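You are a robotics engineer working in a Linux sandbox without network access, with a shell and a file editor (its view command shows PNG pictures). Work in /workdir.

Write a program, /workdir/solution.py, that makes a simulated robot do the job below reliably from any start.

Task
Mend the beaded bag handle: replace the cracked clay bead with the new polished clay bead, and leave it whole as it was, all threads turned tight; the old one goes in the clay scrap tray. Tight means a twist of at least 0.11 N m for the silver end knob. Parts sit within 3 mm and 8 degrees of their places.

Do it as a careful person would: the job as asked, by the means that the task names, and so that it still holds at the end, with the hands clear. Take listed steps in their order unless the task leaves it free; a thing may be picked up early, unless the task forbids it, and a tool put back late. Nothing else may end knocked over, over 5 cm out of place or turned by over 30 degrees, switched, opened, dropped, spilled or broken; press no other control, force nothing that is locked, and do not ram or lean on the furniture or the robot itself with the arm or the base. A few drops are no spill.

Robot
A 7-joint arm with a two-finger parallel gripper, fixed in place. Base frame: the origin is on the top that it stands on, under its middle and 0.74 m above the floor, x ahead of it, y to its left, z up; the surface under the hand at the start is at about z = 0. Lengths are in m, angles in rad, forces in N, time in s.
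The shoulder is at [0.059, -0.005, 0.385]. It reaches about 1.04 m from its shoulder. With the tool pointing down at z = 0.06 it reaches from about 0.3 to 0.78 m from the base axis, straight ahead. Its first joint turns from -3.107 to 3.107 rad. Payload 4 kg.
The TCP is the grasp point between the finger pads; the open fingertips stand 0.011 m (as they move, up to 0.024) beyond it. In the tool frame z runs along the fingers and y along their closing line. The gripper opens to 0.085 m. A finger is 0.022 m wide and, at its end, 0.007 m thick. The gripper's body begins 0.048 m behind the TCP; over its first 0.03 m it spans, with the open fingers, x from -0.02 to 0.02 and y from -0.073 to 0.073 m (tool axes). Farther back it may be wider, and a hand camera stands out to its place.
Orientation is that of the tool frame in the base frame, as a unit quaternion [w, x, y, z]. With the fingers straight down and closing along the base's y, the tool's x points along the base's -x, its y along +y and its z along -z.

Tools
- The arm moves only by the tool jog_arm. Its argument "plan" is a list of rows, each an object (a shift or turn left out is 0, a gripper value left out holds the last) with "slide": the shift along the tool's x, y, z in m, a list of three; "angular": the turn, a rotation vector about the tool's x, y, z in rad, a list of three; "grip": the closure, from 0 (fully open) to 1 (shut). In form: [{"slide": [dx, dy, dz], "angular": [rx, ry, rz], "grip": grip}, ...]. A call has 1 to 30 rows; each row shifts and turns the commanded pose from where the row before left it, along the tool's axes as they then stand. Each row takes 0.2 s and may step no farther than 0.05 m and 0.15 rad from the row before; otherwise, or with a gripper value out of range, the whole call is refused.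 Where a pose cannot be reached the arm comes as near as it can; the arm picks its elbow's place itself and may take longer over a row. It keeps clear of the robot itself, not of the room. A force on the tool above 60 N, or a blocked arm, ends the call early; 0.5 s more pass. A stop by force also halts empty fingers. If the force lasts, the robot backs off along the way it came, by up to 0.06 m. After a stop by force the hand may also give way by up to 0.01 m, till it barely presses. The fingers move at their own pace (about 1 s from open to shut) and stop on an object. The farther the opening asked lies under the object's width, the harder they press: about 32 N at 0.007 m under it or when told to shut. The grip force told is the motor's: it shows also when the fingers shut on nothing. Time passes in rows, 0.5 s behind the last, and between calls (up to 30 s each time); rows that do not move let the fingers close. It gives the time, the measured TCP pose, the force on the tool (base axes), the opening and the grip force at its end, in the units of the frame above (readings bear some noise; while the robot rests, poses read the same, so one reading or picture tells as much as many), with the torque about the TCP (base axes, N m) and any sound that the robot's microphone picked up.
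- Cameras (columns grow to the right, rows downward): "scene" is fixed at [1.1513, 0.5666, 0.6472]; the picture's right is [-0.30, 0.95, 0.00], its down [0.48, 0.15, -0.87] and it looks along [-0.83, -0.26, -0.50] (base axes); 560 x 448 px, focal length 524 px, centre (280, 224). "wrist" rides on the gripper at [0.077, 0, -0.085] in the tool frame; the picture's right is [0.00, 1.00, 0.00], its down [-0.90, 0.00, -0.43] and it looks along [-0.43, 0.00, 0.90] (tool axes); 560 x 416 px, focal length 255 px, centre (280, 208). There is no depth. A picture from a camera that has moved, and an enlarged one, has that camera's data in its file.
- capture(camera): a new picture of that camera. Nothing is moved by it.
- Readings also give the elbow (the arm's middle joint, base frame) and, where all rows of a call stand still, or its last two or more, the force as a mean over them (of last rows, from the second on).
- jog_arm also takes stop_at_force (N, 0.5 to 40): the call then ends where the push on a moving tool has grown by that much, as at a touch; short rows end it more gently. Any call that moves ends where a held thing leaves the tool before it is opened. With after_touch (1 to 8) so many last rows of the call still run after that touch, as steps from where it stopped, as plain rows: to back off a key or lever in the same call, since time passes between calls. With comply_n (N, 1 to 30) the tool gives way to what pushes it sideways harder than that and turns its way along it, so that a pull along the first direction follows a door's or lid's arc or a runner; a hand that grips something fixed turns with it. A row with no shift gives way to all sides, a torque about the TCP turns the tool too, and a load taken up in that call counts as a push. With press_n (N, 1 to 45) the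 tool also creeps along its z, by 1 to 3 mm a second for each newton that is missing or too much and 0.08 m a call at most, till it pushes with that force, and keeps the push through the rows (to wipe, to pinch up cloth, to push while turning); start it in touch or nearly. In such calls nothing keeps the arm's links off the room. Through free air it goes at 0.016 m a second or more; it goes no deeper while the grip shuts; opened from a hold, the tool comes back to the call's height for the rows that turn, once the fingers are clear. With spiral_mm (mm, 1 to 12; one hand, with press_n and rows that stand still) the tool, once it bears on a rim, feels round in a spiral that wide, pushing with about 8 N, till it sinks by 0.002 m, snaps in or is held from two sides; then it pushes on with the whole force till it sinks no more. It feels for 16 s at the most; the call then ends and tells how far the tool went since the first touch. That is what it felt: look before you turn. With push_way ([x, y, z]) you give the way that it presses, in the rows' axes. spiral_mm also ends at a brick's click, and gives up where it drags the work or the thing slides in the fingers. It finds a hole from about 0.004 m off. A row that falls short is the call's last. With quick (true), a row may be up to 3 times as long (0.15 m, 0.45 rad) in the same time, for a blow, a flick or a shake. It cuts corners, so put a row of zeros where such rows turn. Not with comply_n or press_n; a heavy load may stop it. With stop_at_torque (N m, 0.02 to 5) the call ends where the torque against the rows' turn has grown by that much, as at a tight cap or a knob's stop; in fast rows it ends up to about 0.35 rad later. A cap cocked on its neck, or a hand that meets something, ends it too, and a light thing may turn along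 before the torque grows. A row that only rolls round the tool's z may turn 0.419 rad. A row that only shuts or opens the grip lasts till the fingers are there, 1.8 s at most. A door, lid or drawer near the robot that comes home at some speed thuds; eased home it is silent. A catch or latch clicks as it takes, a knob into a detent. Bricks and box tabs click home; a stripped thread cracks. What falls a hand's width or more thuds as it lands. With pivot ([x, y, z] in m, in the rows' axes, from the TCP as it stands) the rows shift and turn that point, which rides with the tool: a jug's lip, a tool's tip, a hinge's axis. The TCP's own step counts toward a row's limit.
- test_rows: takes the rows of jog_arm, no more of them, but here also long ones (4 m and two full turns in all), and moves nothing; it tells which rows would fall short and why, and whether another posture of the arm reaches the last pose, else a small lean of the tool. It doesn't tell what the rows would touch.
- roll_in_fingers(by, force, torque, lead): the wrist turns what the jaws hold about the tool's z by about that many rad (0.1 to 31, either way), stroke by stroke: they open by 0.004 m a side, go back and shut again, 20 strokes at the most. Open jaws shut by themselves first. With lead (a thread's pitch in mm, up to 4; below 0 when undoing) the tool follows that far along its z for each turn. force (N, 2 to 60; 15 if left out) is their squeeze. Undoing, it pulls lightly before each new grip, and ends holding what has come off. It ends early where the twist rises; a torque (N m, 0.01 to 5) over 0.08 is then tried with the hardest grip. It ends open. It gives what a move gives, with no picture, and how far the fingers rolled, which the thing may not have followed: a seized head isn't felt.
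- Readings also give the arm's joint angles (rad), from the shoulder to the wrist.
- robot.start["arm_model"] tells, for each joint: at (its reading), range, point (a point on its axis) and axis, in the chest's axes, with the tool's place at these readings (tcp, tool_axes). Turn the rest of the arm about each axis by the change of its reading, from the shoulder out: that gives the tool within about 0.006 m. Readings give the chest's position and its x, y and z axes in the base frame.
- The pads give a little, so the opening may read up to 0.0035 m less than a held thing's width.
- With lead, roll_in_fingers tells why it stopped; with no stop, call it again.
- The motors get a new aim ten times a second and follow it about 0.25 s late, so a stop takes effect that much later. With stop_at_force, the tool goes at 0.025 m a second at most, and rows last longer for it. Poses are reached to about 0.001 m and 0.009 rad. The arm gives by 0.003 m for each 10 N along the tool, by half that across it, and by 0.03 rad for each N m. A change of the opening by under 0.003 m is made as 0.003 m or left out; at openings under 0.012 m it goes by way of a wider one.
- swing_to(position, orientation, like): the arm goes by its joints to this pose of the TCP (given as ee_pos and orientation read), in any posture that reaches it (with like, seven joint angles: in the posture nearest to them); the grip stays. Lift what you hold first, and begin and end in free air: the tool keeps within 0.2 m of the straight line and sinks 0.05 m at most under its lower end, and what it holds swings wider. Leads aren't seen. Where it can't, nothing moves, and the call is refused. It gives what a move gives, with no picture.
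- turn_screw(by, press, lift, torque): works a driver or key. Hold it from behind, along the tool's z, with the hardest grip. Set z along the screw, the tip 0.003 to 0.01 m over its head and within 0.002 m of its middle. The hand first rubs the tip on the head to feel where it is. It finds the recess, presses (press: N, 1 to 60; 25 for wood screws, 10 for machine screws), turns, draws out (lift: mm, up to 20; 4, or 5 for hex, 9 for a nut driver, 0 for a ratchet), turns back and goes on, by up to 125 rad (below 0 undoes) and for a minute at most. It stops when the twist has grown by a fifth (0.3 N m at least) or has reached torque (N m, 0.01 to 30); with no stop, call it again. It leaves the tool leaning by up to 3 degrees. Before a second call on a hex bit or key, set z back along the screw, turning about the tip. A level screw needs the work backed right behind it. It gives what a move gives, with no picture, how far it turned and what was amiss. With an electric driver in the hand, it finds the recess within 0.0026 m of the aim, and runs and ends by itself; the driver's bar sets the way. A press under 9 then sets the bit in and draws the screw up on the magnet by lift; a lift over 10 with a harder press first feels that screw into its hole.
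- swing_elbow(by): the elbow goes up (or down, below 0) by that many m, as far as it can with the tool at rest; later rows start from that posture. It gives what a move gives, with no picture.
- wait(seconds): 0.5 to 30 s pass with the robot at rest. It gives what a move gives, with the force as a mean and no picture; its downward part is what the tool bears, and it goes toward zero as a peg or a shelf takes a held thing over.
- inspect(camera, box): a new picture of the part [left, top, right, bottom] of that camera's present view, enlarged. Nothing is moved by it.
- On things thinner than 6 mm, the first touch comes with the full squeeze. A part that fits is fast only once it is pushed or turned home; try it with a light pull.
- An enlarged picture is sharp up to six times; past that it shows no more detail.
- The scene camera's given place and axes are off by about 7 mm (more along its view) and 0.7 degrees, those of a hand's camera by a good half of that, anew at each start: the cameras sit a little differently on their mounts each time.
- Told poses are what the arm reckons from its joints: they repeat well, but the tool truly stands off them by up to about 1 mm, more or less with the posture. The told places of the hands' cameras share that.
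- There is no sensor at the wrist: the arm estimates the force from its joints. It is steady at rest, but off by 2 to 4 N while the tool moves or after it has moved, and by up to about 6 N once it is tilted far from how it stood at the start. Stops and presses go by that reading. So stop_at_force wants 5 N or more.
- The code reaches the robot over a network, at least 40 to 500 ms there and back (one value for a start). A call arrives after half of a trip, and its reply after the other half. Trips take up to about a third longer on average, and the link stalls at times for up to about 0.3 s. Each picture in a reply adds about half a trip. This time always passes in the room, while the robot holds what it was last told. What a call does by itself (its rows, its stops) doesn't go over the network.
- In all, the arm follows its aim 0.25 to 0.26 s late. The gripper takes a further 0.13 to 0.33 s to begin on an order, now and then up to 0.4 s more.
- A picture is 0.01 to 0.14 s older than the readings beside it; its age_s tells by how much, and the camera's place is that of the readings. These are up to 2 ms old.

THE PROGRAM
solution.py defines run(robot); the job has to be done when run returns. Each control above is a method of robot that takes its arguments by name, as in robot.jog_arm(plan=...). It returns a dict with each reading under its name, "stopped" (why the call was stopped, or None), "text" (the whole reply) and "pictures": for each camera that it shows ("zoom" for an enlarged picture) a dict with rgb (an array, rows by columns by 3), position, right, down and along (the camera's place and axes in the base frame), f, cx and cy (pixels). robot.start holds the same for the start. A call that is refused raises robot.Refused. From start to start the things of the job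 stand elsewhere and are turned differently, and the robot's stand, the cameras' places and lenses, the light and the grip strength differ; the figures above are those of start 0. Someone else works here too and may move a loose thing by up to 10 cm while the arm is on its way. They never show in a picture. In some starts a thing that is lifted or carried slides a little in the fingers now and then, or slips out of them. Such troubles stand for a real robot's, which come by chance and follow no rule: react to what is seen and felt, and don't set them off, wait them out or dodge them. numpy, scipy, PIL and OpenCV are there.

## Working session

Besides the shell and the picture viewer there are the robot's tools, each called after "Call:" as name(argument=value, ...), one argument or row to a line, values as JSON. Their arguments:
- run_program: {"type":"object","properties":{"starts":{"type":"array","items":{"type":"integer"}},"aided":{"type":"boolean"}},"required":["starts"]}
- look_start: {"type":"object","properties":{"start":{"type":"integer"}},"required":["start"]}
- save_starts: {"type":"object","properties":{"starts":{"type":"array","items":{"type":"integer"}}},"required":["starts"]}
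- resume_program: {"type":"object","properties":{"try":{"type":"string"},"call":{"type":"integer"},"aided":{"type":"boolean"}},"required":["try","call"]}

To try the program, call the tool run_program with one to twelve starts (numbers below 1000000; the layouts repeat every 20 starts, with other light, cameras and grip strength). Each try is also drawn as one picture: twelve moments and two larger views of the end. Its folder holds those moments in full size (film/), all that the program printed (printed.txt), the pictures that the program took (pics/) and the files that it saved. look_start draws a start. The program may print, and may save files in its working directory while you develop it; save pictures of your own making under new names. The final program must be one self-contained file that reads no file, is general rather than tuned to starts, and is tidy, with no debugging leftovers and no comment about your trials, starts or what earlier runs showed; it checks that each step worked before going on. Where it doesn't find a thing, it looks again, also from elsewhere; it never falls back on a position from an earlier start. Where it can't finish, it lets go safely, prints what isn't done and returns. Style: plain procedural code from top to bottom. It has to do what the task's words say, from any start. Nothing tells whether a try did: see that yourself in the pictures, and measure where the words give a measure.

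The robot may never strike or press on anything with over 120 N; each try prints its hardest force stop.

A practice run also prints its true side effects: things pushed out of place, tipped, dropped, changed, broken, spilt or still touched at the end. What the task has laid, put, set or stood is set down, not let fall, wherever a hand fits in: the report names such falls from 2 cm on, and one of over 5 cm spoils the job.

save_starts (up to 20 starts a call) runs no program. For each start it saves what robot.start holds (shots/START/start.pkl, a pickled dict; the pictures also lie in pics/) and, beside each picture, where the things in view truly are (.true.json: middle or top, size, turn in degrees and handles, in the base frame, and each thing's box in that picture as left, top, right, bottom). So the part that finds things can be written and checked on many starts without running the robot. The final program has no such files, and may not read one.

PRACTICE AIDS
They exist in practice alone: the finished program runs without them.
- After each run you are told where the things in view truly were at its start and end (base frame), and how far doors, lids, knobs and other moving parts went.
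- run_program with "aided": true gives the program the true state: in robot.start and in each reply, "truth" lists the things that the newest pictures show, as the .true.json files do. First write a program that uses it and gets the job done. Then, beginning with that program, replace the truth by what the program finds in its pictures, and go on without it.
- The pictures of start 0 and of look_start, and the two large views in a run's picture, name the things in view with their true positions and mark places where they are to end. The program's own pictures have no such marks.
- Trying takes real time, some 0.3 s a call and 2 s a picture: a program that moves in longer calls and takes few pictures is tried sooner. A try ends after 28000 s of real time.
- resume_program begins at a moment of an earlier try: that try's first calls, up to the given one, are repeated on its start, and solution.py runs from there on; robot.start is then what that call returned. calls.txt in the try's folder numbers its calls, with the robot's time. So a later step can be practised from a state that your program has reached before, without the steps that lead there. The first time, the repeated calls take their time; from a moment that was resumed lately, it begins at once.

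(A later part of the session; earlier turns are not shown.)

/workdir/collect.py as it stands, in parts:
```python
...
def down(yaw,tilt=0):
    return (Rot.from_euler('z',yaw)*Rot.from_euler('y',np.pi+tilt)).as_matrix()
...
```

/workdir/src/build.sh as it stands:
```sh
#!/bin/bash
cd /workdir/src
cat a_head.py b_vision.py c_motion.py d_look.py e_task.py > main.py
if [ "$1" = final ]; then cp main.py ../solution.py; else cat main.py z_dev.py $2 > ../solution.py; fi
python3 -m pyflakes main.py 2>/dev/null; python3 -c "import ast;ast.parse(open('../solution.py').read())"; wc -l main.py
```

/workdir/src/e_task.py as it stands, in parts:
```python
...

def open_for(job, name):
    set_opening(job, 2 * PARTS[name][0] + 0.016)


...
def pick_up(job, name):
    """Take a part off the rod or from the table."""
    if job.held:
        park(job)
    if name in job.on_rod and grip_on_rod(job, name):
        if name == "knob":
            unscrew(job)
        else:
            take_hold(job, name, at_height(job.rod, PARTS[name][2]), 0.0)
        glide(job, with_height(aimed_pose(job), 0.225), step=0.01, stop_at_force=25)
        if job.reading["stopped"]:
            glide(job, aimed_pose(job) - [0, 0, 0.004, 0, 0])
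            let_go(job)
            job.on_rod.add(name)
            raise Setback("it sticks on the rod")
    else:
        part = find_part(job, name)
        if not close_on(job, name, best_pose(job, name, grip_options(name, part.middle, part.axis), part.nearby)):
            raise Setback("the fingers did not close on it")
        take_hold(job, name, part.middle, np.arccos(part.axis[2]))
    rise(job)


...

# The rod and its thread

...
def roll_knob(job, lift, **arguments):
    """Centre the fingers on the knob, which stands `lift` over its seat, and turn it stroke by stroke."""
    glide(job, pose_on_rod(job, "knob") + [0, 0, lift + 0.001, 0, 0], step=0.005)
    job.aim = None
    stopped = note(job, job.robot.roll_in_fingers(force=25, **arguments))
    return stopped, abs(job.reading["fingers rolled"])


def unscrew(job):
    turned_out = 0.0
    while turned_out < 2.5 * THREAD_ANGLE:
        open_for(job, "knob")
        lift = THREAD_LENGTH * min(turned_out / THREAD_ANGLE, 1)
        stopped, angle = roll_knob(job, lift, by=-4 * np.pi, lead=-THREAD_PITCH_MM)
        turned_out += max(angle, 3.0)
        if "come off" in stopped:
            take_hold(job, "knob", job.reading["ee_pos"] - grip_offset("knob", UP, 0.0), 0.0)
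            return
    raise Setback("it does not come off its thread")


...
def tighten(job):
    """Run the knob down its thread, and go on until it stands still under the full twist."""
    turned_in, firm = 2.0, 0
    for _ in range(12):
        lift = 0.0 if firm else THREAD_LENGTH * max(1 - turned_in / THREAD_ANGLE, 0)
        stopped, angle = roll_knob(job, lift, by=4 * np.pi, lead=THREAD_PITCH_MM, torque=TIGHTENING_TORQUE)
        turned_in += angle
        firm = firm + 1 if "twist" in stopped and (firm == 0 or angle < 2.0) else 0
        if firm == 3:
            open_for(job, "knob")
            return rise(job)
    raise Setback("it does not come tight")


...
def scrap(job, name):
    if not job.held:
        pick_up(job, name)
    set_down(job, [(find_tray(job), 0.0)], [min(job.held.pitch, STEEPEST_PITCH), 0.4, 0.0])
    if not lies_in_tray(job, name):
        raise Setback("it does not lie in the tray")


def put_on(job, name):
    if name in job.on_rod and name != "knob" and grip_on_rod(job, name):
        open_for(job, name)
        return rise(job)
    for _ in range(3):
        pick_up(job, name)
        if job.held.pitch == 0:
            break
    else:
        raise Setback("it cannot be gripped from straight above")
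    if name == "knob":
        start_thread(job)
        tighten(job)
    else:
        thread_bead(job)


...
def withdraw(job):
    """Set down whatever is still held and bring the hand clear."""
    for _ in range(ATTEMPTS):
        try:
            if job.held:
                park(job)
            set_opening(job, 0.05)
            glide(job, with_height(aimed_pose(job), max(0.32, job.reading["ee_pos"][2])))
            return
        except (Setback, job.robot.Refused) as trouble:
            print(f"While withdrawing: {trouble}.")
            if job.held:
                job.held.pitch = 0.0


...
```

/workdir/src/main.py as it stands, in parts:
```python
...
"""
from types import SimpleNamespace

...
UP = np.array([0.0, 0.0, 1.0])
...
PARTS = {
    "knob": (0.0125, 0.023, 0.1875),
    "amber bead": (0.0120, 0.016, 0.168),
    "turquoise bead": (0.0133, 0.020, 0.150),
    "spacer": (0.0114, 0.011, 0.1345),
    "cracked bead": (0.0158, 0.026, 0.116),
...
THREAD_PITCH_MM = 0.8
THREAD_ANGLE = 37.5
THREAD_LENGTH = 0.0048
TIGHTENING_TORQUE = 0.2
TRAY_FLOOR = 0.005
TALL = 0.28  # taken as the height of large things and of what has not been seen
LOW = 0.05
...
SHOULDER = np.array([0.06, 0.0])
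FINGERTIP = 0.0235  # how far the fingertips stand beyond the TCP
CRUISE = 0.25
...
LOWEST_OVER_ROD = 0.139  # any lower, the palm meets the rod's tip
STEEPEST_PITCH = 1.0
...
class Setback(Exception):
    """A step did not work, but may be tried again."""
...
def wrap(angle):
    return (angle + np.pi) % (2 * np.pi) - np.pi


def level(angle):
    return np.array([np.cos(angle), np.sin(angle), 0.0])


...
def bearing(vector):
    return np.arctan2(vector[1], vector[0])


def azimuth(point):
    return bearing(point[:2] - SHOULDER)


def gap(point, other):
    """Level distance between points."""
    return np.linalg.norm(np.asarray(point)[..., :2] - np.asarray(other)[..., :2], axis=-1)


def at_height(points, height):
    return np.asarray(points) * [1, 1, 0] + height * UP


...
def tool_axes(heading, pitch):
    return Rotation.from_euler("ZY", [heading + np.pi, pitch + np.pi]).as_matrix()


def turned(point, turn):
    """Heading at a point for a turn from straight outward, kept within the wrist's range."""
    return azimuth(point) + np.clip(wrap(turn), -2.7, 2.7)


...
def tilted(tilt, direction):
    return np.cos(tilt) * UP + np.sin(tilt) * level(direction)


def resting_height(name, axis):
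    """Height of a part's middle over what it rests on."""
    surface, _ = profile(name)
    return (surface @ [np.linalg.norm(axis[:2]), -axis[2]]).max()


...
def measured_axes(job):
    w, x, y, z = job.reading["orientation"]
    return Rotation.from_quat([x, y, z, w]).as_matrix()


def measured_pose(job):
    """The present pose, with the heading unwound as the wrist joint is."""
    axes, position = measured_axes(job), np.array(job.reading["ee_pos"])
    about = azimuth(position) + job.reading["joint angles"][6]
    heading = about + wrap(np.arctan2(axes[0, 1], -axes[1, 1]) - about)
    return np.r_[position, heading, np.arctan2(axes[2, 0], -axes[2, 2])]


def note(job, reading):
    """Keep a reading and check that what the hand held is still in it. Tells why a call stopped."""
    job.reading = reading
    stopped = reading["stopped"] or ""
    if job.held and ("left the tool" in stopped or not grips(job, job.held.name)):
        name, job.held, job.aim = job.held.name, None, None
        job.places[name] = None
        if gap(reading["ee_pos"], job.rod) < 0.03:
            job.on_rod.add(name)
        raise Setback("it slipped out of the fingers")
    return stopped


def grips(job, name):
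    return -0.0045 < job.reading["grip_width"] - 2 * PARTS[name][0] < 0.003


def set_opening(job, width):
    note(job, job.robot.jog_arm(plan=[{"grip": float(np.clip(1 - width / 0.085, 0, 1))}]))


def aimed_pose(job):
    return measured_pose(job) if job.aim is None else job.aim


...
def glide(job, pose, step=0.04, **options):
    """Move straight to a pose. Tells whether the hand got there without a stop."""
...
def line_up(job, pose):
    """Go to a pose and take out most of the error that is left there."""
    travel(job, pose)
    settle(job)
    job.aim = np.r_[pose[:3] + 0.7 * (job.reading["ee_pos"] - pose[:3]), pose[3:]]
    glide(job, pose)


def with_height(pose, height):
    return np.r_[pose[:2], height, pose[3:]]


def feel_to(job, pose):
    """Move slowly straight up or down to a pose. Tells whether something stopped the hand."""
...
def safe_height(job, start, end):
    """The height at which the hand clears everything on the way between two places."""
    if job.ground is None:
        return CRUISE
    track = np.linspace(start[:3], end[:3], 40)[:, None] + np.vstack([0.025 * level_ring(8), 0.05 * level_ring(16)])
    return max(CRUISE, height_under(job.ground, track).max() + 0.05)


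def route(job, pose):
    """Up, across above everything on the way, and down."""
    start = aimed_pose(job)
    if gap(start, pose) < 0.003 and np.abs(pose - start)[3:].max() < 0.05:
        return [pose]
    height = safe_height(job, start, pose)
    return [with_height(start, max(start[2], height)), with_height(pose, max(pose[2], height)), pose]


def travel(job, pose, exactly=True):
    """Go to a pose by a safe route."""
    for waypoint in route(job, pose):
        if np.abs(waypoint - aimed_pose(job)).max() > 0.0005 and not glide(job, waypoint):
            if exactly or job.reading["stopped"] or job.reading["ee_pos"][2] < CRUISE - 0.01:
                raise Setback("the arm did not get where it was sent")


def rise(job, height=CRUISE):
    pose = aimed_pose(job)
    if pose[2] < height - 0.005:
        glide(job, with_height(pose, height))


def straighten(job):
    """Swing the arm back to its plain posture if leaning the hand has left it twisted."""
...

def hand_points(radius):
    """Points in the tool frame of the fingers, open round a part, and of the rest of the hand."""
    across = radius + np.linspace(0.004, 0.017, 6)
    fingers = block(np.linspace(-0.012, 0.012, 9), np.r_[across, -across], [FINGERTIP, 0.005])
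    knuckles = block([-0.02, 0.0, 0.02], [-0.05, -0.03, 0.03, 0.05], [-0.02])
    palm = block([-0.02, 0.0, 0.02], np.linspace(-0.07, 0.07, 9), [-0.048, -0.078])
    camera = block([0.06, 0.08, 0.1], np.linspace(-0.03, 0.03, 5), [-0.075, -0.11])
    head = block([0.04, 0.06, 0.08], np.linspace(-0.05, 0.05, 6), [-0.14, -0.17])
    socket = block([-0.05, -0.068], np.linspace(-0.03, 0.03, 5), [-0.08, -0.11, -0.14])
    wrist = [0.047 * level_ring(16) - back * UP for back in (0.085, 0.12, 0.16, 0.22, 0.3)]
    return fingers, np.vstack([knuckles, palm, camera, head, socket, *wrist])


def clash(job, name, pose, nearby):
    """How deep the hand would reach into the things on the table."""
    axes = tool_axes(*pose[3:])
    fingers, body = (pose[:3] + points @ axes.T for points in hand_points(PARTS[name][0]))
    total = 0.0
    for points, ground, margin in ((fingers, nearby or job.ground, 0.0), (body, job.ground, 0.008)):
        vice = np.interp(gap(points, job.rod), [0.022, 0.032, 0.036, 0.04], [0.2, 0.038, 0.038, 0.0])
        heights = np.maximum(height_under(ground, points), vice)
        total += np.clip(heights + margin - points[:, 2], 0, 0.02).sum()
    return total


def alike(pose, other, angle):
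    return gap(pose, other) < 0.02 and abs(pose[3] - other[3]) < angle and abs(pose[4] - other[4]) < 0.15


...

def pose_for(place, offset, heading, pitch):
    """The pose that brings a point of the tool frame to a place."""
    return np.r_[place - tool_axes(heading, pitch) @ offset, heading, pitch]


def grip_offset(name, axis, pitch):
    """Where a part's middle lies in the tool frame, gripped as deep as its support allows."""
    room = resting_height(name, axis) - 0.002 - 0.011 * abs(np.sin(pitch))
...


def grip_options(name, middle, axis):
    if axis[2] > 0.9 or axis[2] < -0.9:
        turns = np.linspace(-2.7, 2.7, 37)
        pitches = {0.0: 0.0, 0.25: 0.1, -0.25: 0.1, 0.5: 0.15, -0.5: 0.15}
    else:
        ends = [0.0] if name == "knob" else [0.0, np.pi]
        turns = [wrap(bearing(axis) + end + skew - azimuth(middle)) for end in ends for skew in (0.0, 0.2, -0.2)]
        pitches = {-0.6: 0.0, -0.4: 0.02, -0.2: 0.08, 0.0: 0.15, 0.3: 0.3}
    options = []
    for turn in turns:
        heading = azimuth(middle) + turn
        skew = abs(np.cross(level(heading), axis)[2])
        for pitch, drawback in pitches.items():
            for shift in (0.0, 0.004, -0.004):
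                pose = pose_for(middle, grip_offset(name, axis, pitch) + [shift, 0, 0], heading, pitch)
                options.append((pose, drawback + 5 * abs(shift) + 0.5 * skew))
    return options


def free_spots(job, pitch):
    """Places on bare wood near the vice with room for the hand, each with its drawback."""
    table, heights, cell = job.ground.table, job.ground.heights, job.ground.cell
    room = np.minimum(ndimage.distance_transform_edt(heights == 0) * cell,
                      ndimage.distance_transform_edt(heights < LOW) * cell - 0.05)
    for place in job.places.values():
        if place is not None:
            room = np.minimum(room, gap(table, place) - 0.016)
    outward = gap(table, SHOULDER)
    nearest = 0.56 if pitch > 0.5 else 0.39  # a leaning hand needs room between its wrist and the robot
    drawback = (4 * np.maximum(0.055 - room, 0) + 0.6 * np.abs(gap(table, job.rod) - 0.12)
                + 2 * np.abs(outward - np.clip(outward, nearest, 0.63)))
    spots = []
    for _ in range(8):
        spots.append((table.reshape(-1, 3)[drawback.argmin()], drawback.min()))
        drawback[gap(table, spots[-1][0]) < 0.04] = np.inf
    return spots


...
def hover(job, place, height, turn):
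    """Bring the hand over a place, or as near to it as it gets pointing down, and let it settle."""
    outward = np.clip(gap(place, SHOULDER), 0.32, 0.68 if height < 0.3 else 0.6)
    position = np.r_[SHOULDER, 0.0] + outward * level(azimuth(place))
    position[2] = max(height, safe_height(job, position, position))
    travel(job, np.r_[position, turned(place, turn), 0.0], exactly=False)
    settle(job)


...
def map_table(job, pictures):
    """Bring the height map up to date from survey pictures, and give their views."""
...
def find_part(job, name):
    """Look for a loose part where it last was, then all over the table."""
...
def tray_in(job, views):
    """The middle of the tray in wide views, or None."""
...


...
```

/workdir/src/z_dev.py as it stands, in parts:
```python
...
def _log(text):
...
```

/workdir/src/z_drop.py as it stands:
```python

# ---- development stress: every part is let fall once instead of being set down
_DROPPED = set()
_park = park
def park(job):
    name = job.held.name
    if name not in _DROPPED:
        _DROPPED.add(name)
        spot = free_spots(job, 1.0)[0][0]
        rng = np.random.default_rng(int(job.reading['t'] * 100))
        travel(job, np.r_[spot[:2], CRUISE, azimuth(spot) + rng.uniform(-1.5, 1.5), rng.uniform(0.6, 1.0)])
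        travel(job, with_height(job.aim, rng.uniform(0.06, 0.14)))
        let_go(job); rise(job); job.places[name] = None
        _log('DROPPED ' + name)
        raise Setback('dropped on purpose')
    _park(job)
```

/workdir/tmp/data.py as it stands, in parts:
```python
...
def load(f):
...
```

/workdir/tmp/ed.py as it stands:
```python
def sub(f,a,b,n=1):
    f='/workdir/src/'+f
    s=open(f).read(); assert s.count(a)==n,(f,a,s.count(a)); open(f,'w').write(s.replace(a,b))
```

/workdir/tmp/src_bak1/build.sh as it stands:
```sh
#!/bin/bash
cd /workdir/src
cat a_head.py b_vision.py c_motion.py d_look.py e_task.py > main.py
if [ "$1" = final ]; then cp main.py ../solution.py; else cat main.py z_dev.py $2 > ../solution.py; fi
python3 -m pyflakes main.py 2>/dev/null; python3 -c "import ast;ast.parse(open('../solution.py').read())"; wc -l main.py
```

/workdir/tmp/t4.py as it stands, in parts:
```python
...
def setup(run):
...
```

```bash
cd /workdir/tmp && python3 - <<'EOF'
from ed import sub
import re
def between(f,a,b,new):
    f='/workdir/src/'+f; s=open(f).read(); i=s.index(a); j=s.index(b,i); open(f,'w').write(s[:i]+new+s[j:])
sub('a_head.py','''FINGERTIP = 0.0235''','''SHOULDER_HEIGHT = 0.385
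UPPER_ARM, FOREARM, HAND_LENGTH = 0.42, 0.314, 0.31
FINGERTIP = 0.0235''')
sub('a_head.py','TIGHTENING_TORQUE = 0.2\n','TIGHTENING_TORQUE = 0.2\nTORQUE_WITH_WEAK_GRIP = 0.14\n')
sub('c_motion.py','not grips(job, job.held.name)','not grips(job, job.held.width)')
sub('c_motion.py','''def grips(job, name):
    return -0.0045 < job.reading["grip_width"] - 2 * PARTS[name][0] < 0.003
''','''def grips(job, width):
    return -0.0045 < job.reading["grip_width"] - width < 0.003
''')
between('c_motion.py','def route(','def travel(','''def overhead(job, place, height):
    """The safe position nearest to a place that the hand reaches pointing down."""
    outward = np.clip(gap(place, SHOULDER), 0.32, 0.68 if height < 0.3 else 0.6)
    position = np.r_[SHOULDER, 0.0] + outward * level(azimuth(place))
    return at_height(position, max(height, safe_height(job, position, position)))


def route(job, pose):
    """Up, across above everything on the way, and down."""
    start = aimed_pose(job)
    if gap(start, pose) < 0.003 and np.abs(pose - start)[3:].max() < 0.05:
        return [pose]
    height = safe_height(job, start, pose)
    up, over = with_height(start, max(start[2], height)), with_height(pose, max(pose[2], height))
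    if max(abs(start[4]), abs(pose[4])) < 0.1 or abs(pose[3] - start[3]) < 0.3:
        return [up, over, pose]
    # The hand turns while it points down, lest the wrist pass through straight and flip.
    midway = overhead(job, (start + pose) / 2, height)
    return [up, np.r_[midway, start[3], 0.0], np.r_[midway, pose[3], 0.0], over, pose]


''')
sub('d_look.py','''    outward = np.clip(gap(place, SHOULDER), 0.32, 0.68 if height < 0.3 else 0.6)
    position = np.r_[SHOULDER, 0.0] + outward * level(azimuth(place))
    position[2] = max(height, safe_height(job, position, position))
    travel(job, np.r_[position, turned(place, turn), 0.0], exactly=False)
''','''    travel(job, np.r_[overhead(job, place, height), turned(place, turn), 0.0], exactly=False)
''')
sub('c_motion.py','''def hand_points(radius):
    """Points in the tool frame of the fingers, open round a part, and of the rest of the hand."""
    across = radius + np.linspace(0.004, 0.017, 6)
''','''@lru_cache
def hand_points(width):
    """Points in the tool frame of the fingers, open round a part, and of the rest of the hand."""
    across = width / 2 + np.linspace(0.004, 0.017, 6)
''')
sub('a_head.py','from types import','from functools import lru_cache\nfrom types import')
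sub('c_motion.py','for back in (0.085, 0.12, 0.16, 0.22, 0.3)]','for back in np.arange(0.085, 0.35, 0.03)]')
sub('c_motion.py','''def clash(job, name, pose, nearby):''','''def clash(job, pose, width, nearby):''')
sub('c_motion.py','hand_points(PARTS[name][0]))','hand_points(width))')
between('c_motion.py','def alike(','def pose_for(','''def strain(pose):
    """How near a pose brings the arm to the limits of its reach, or its wrist to straight or fully bent."""
    along = tool_axes(*pose[3:])[:, 2]
    wrist = pose[:3] - HAND_LENGTH * along - np.r_[SHOULDER, SHOULDER_HEIGHT]
    span = np.linalg.norm(wrist)
    at_wrist = np.arccos(np.clip((FOREARM ** 2 + span ** 2 - UPPER_ARM ** 2) / (2 * FOREARM * span), -1, 1))
    bend = np.arccos(tilted(np.arccos(wrist[2] / span) + at_wrist, bearing(wrist)) @ along)
    return 0.5 * max(0.6 - bend, 0) + 2 * max(bend - 1.9, 0) + 20 * max(0.27 - span, span - 0.715, 0)


def alike(pose, other, angle):
    return gap(pose, other) < 0.02 and abs(pose[3] - other[3]) < angle and abs(pose[4] - other[4]) < 0.15


def best_option(job, options, nearby=None):
    """Of the options for holding the hand, the one in reach that is clearest of everything around.

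    The choice is shunned from then on, unless the step that asked for it works.
    """
    def cost(option):
        pose = option.pose
        failures = sum(alike(pose, other, 0.5) for other in job.unproven)
        posture = strain(pose) + strain(with_height(pose, CRUISE)) + 0.002 * (pose[3] - azimuth(pose)) ** 2
        return option.drawback + clash(job, pose, option.width, nearby) + posture + 0.2 * failures

    tried = []
    for option in sorted(options, key=cost):
        if len(tried) < 40 and not any(alike(option.pose, other, 0.1) for other in tried):
            if in_reach(job, option.pose):
                job.unproven.append(option.pose)
                return option
            tried.append(option.pose)
    raise Setback("the arm cannot reach the place")


''')
between('c_motion.py','def grip_options(','    """Places on bare wood','''def grip_options(name, middle, axis):
    """Ways to take a part, each with the pitch of the hand at which the part is then upright, if any."""
    radius, length, _ = PARTS[name]
    tilt = np.arccos(axis[2])
    if abs(axis[2]) > 0.9:
        pitches = {0.0: 0.0, 0.25: 0.1, -0.25: 0.1, 0.5: 0.15, -0.5: 0.15}
        grips_on_it = [(turn, 2 * radius, pitches, True, 0.0) for turn in np.linspace(-2.7, 2.7, 37)]
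    else:
        righting = {-0.6: 0.0, -0.4: 0.02, -0.2: 0.08, 0.0: 0.15, 0.3: 0.3}
        shifting = {0.0: 0.4, 0.25: 0.42, -0.25: 0.42, 0.45: 0.44, -0.45: 0.44}
        grips_on_it = []
        for quarter, skew in product(range(4), (0.0, 0.2, -0.2)):
            rights = quarter == 0 or (quarter == 2 and name != "knob")
            turn = wrap(bearing(axis) + quarter * np.pi / 2 + skew - azimuth(middle))
            width = length if quarter % 2 else 2 * radius
            grips_on_it.append((turn, width, righting if rights else shifting, rights, 0.5 * abs(skew)))
    return [SimpleNamespace(pose=pose_for(middle, grip_offset(name, axis, pitch) + [shift, 0, 0],
                                          azimuth(middle) + turn, pitch),
                            width=width, upright=round(pitch + tilt, 2) if rights else None,
                            drawback=drawback + pitches[pitch] + 5 * abs(shift))
            for turn, width, pitches, rights, drawback in grips_on_it
            for pitch, shift in product(pitches, (0.0, 0.004, -0.004))]


def free_spots(job):
''')
sub('a_head.py','from types import','from itertools import product\nfrom types import')
sub('c_motion.py','''    nearest = 0.56 if pitch > 0.5 else 0.39  # a leaning hand needs room between its wrist and the robot
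''','')
sub('c_motion.py','np.clip(outward, nearest, 0.63)','np.clip(outward, 0.39, 0.63)')
between('e_task.py','def open_for(','# The rod and its thread','''def diameter(name):
    return 2 * PARTS[name][0]


def open_for(job, width):
    set_opening(job, width + 0.016)


def close_on(job, pose, width):
    """Come down over a part and close the fingers. Tells whether they hold it."""
    rise(job)
    open_for(job, width)
    line_up(job, with_height(pose, max(pose[2] + 0.035, 0.225 if gap(pose, job.rod) < 0.06 else 0)))
    if feel_to(job, pose):
        if job.reading["ee_pos"][2] > pose[2] + 0.005:
            raise Setback("the hand met something on its way down")
        glide(job, aimed_pose(job) + [0, 0, 0.0015, 0, 0])
    set_opening(job, width - 0.009)
    if not grips(job, width):
        open_for(job, width)
        return False
    return True


def take_hold(job, name, middle, width, upright):
    """Remember where a part sits in the fingers, and at what pitch of the hand it is upright."""
    offset = (middle - job.reading["ee_pos"]) @ measured_axes(job) * [1, 0, 1]
    job.held = SimpleNamespace(name=name, offset=offset, width=width, upright=upright)
    job.places[name] = None
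    job.on_rod.discard(name)
    job.unproven.clear()


def let_go(job):
    width, job.held = job.held.width, None
    set_opening(job, width + 0.01)


def pose_on_rod(job, name, pitch=0.0, turn=0.0):
    middle = at_height(job.rod, PARTS[name][2])
    pose = pose_for(middle, grip_offset(name, UP, pitch), azimuth(job.rod) + turn, pitch)
    return pose if pitch else with_height(pose, max(pose[2], LOWEST_OVER_ROD))


def grip_on_rod(job, name):
    """Close the fingers on a part's place on the rod. Tells whether it is there."""
    poses = [pose_on_rod(job, name)]
    if name == "cracked bead":
        # Leaning, the hand passes the rod's tip and gets a deeper grip on this low bead.
        poses = [pose_on_rod(job, name, 0.4, turn) for turn in (0.0, 1.0, -1.0)] + poses
    if close_on(job, next((pose for pose in poses if in_reach(job, pose)), poses[-1]), diameter(name)):
        return True
    job.on_rod.discard(name)
    return False


def pick_up(job, name):
    """Take a part off the rod or from the table."""
    if job.held:
        park(job)
    if name in job.on_rod and grip_on_rod(job, name):
        middle = at_height(job.rod, PARTS[name][2])
        if name == "knob":
            unscrew(job)
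            middle = job.reading["ee_pos"] - grip_offset(name, UP, 0.0)
        take_hold(job, name, middle, diameter(name), round(measured_pose(job)[4], 1))
        glide(job, with_height(aimed_pose(job), 0.225), step=0.01, stop_at_force=25)
        if job.reading["stopped"]:
            glide(job, aimed_pose(job) - [0, 0, 0.004, 0, 0])
            let_go(job)
            job.on_rod.add(name)
            raise Setback("it sticks on the rod")
    else:
        part = find_part(job, name)
        grip = best_option(job, grip_options(name, part.middle, part.axis), part.nearby)
        if not close_on(job, grip.pose, grip.width):
            raise Setback("the fingers did not close on it")
        take_hold(job, name, part.middle, grip.width, grip.upright)
    rise(job)


def set_down(job, spots, pitches):
    """Lower the held part onto the best of some spots until it bears, and let go of it."""
    held = job.held
    height = resting_height(held.name, level(0) if held.upright is None else UP)
    options = [SimpleNamespace(pose=pose_for(spot + height * UP, held.offset, azimuth(spot) + turn, pitch),
                               width=held.width, drawback=drawback + abs(pitch - (held.upright or 0.0)))
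               for (spot, drawback), turn, pitch in product(spots, np.linspace(-2.4, 2.4, 17), pitches)]
    pose = best_option(job, options).pose
    travel(job, pose + [0, 0, 0.035, 0, 0])
    if not feel_to(job, pose - [0, 0, 0.008, 0, 0]):
        raise Setback("it found nothing to stand on")
    if job.reading["ee_pos"][2] > pose[2] + 0.017:
        raise Setback("something is in the way where it should stand")
    middle = at_height(job.reading["ee_pos"], pose[2]) + measured_axes(job) @ held.offset
    let_go(job)
    job.places[held.name] = middle
    job.unproven.clear()
    rise(job)
    straighten(job)


def standing_pitch(job):
    return min(job.held.upright or 0.0, STEEPEST_PITCH)


def park(job):
    """Stand the held part on a free spot of the table."""
    set_down(job, free_spots(job), standing_pitch(job) + np.array([0.0, -0.2, 0.2]))


''')
sub('e_task.py','''    stopped = note(job, job.robot.roll_in_fingers(force=25, **arguments))
''','''    stopped = note(job, job.robot.roll_in_fingers(force=25, **arguments))
    if "nothing" in stopped:
        raise Setback("it is no longer between the fingers")
''')
sub('e_task.py','''open_for(job, "knob")''','''open_for(job, diameter("knob"))''',2)
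sub('e_task.py','''            take_hold(job, "knob", job.reading["ee_pos"] - grip_offset("knob", UP, 0.0), 0.0)
''','')
sub('e_task.py','''        stopped, angle = roll_knob(job, lift, by=4 * np.pi, lead=THREAD_PITCH_MM, torque=TIGHTENING_TORQUE)
''','''        torque = TIGHTENING_TORQUE if turned_in < THREAD_ANGLE + 20 else TORQUE_WITH_WEAK_GRIP
        stopped, angle = roll_knob(job, lift, by=4 * np.pi, lead=THREAD_PITCH_MM, torque=torque)
''')
sub('e_task.py','''    set_down(job, [(find_tray(job), 0.0)], [min(job.held.pitch, STEEPEST_PITCH), 0.4, 0.0])
''','''    middle = find_tray(job)
    set_down(job, [(middle, 0.0), (middle - 0.015 * level(azimuth(middle)), 0.05)], [standing_pitch(job), 0.4, 0.0])
''')
sub('e_task.py','''        open_for(job, name)
        return rise(job)
    for _ in range(3):''','''        open_for(job, diameter(name))
        return rise(job)
    for _ in range(4):''')
sub('e_task.py','if job.held.pitch == 0:','if job.held.upright == 0:')
sub('e_task.py','job.held.pitch = 0.0','job.held.upright = None')
sub('z_dev.py','best_pose','best_option')
open('/workdir/src/z_drop.py','w').write('''

# ---- development stress: every part is let fall once instead of being set down
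_DROPPED = set()
_park = park
def park(job):
    name = job.held.name
    if name not in _DROPPED:
        _DROPPED.add(name)
        rng = np.random.default_rng(int(job.reading['t'] * 100))
        pitch = job.held.upright + rng.choice([-1, 1]) * rng.uniform(0.7, 1.0) if job.held.upright == 0 else 0.0
        options = [SimpleNamespace(pose=np.r_[spot[:2], rng.uniform(0.05, 0.09), azimuth(spot) + turn, pitch], width=0.04, drawback=rng.uniform(0, .2))
                   for (spot, _), turn in product(free_spots(job), np.linspace(-2.4, 2.4, 17))]
        travel(job, best_option(job, options).pose)
        let_go(job); rise(job); job.places[name] = None
        _log('DROPPED ' + name)
        raise Setback('dropped on purpose')
    _park(job)
''')
open('/workdir/src/z_torque.py','w').write('''

# ---- development measurement: how much farther the knob turns up to the pads' slip
_check = check_handle
def check_handle(job):
    _check(job)
    def yaw():
        out = job.robot.capture(camera='wrist')
        return [t['yaw'] for t in out['truth'] if 'knob' in t['name']]
    grip_on_rod(job, 'knob'); force = job.reading['grasp_force']; open_for(job, diameter('knob'))
    yaws = [yaw()]
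    for torque in (0.11, 0.6):
        stopped, angle = roll_knob(job, 0.0, by=1.5, lead=THREAD_PITCH_MM, torque=torque)
        yaws += [(torque, stopped[:12], angle, yaw())]
    print('TORQUE', force, yaws); open_for(job, diameter('knob')); rise(job)
''')
EOF
cd ../src; sed -i 's/z_dev.py $2 >/z_dev.py $2 $3 >/' build.sh; ./build.sh dev z_drop.py z_torque.py; grep -n "held.pitch\|open_for(job, name)\|best_pose" main.py; cd ../tmp; cat > t14.py <<'EOF'
from t4 import *
fs,rod,mnt,wood,L=setup('015_start7')
W=sorted([f for f in fs if 'wrist' in f and '000_' not in f],key=lambda f:int(f.split('/')[-1].split('_')[0]))
job=SimpleNamespace(rod=rod,wood=wood,mounting=mnt,ground=None,places={},unproven=[])
V=map_table(job,[dict(load(f),rgb=load(f)['rgb'][:222]) for f in W[:3]])
in_reach=lambda job,pose:True
def show(o): p=o.pose; print('  r %.2f turn %.2f pitch %.2f w %.3f up %s strain %.2f %.2f'%(gap(p,SHOULDER),p[3]-azimuth(p),p[4],o.width,getattr(o,'upright','-'),strain(p),strain(with_height(p,.25))))
for name,m,d in [('amber bead',[.5115,.6995,.013],2.54),('amber bead',[.35,.5,.013],1.0),('amber bead',[.35,.5,.013],2.6),('knob',[.35,.5,.011],1.0),('knob',[.35,.5,.011],4.15),('polished bead',[.3,.25,.015],.8),('polished bead',[.35,.65,.015],1.1)]:
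    t=time.time(); job.unproven=[]; o=best_option(job,grip_options(name,np.array(m),tilted(1.82 if name=='knob' else np.pi/2,d))); print(name,m,d,'%.1fs'%(time.time()-t)); show(o)
    job.held=SimpleNamespace(name=name,offset=np.array([0,0,.015]),width=o.width,upright=o.upright)
    def travel(job,pose): show(SimpleNamespace(pose=pose,width=0)); raise Setback()
    try: park(job)
    except Setback: pass
job.held=SimpleNamespace(name='cracked bead',offset=np.array([0,0,.015]),width=.032,upright=.4)
find_tray=lambda job:tray_in(job,V)
try: scrap(job,'cracked bead')
except Setback: pass
EOF
python3 t14.py
```

```text
1191 main.pyTraceback (most recent call last):
  File "/workdir/tmp/t14.py", line 9, in <module>
    t=time.time(); job.unproven=[]; o=best_option(job,grip_options(name,np.array(m),tilted(1.82 if name=='knob' else np.pi/2,d))); print(name,m,d,'%.1fs'%(time.time()-t)); show(o)
                                      ~~~~~~~~~~~^^^^^^^^^^^^^^^^^^^^^^^^^^^^^^^^^^^^^^^^^^^^^^^^^^^^^^^^^^^^^^^^^^^^^^^^^^^^^^^^
  File "<string>", line 658, in best_option
  File "<string>", line 595, in in_reach
AttributeError: 'types.SimpleNamespace' object has no attribute 'robot'
```

```bash
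cd /workdir/tmp; sed -i 's/^in_reach=lambda/import t4\nt4.in_reach=lambda/; s/^find_tray=lambda/t4.find_tray=lambda/; s/^    try: park/    t4.travel=travel\n    try: park/' t14.py; python3 t14.py
```

```text
amber bead [0.5115, 0.6995, 0.013] 2.54 0.0s
  r 0.82 turn -0.23 pitch 0.45 w 0.016 up None strain 0.00 0.00
  r 0.61 turn 0.00 pitch 0.00 w 0.000 up - strain 0.00 0.00
amber bead [0.35, 0.5, 0.013] 1.0 0.0s
  r 0.58 turn -0.04 pitch -0.20 w 0.024 up 1.37 strain 0.00 0.00
  r 0.60 turn 0.31 pitch 1.00 w 0.000 up - strain 0.00 0.00
amber bead [0.35, 0.5, 0.013] 2.6 0.0s
  r 0.58 turn -1.57 pitch -0.60 w 0.024 up 0.97 strain 0.00 0.00
  r 0.60 turn 0.31 pitch 0.97 w 0.000 up - strain 0.00 0.00
knob [0.35, 0.5, 0.011] 1.0 0.0s
  r 0.58 turn -0.04 pitch -0.20 w 0.025 up 1.62 strain 0.00 0.00
  r 0.60 turn 0.31 pitch 1.00 w 0.000 up - strain 0.00 0.00
knob [0.35, 0.5, 0.011] 4.15 0.0s
  r 0.58 turn 3.10 pitch 0.00 w 0.025 up 1.82 strain 0.00 0.00
  r 0.60 turn 0.31 pitch 1.00 w 0.000 up - strain 0.00 0.00
polished bead [0.3, 0.25, 0.015] 0.8 0.0s
  r 0.36 turn -0.01 pitch -0.60 w 0.032 up 0.97 strain 0.00 0.00
  r 0.60 turn 0.00 pitch 0.97 w 0.000 up - strain 0.00 0.00
polished bead [0.35, 0.65, 0.015] 1.1 0.0s
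  r 0.71 turn 3.09 pitch -0.20 w 0.032 up 1.37 strain 0.00 0.00
  r 0.60 turn 0.31 pitch 1.00 w 0.000 up - strain 0.00 0.00
  r 0.79 turn 0.00 pitch 0.40 w 0.000 up - strain 0.00 0.00
```

```bash
cd /workdir/tmp; python3 - <<'EOF'
from ed import sub
sub('c_motion.py','''    """How near a pose brings the arm to the limits of its reach, or its wrist to straight or fully bent."""''','''    """How far a pose takes the arm to the limits of its reach, or the wrist out of its easy bend."""''')
sub('c_motion.py','''    bend = np.arccos(tilted(np.arccos(wrist[2] / span) + at_wrist, bearing(wrist)) @ along)
    return 0.5 * max(0.6 - bend, 0) + 2 * max(bend - 1.9, 0) + 20 * max(0.27 - span, span - 0.715, 0)
''','''    slope = np.arccos(wrist[2] / span) + at_wrist
    bend = np.arccos(tilted(slope, bearing(wrist)) @ along)
    backward = -tilted(slope + np.pi / 2, bearing(wrist)) @ along
    return (0.5 * max(0.6 - bend, 0) + 2 * max(bend - 1.9, 0) + 0.5 * max(backward, 0)
            + 20 * max(0.27 - span, span - 0.715, 0))
''')
EOF
../src/build.sh dev z_drop.py z_torque.py; python3 t14.py
```

```text
1194 main.py
amber bead [0.5115, 0.6995, 0.013] 2.54 0.0s
  r 0.82 turn -0.23 pitch 0.45 w 0.016 up None strain 0.00 0.00
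  r 0.61 turn 0.00 pitch 0.00 w 0.000 up - strain 0.00 0.00
amber bead [0.35, 0.5, 0.013] 1.0 0.0s
  r 0.58 turn -0.04 pitch -0.20 w 0.024 up 1.37 strain 0.00 0.00
  r 0.61 turn 1.22 pitch 1.00 w 0.000 up - strain 0.00 0.00
amber bead [0.35, 0.5, 0.013] 2.6 0.0s
  r 0.58 turn -1.57 pitch -0.60 w 0.024 up 0.97 strain 0.00 0.00
  r 0.61 turn 1.22 pitch 0.97 w 0.000 up - strain 0.00 0.00
knob [0.35, 0.5, 0.011] 1.0 0.0s
  r 0.58 turn -0.04 pitch -0.20 w 0.025 up 1.62 strain 0.00 0.00
  r 0.61 turn 1.22 pitch 1.00 w 0.000 up - strain 0.00 0.00
knob [0.35, 0.5, 0.011] 4.15 0.0s
  r 0.58 turn 3.10 pitch 0.00 w 0.025 up 1.82 strain 0.00 0.00
  r 0.61 turn 1.22 pitch 1.00 w 0.000 up - strain 0.00 0.00
polished bead [0.3, 0.25, 0.015] 0.8 0.0s
  r 0.36 turn -0.01 pitch -0.60 w 0.032 up 0.97 strain 0.00 0.00
  r 0.61 turn 1.22 pitch 0.97 w 0.000 up - strain 0.00 0.00
polished bead [0.35, 0.65, 0.015] 1.1 0.0s
  r 0.71 turn 3.09 pitch -0.20 w 0.032 up 1.37 strain 0.00 0.00
  r 0.61 turn 1.22 pitch 1.00 w 0.000 up - strain 0.00 0.00
  r 0.79 turn 0.00 pitch 0.40 w 0.000 up - strain 0.00 0.00
```

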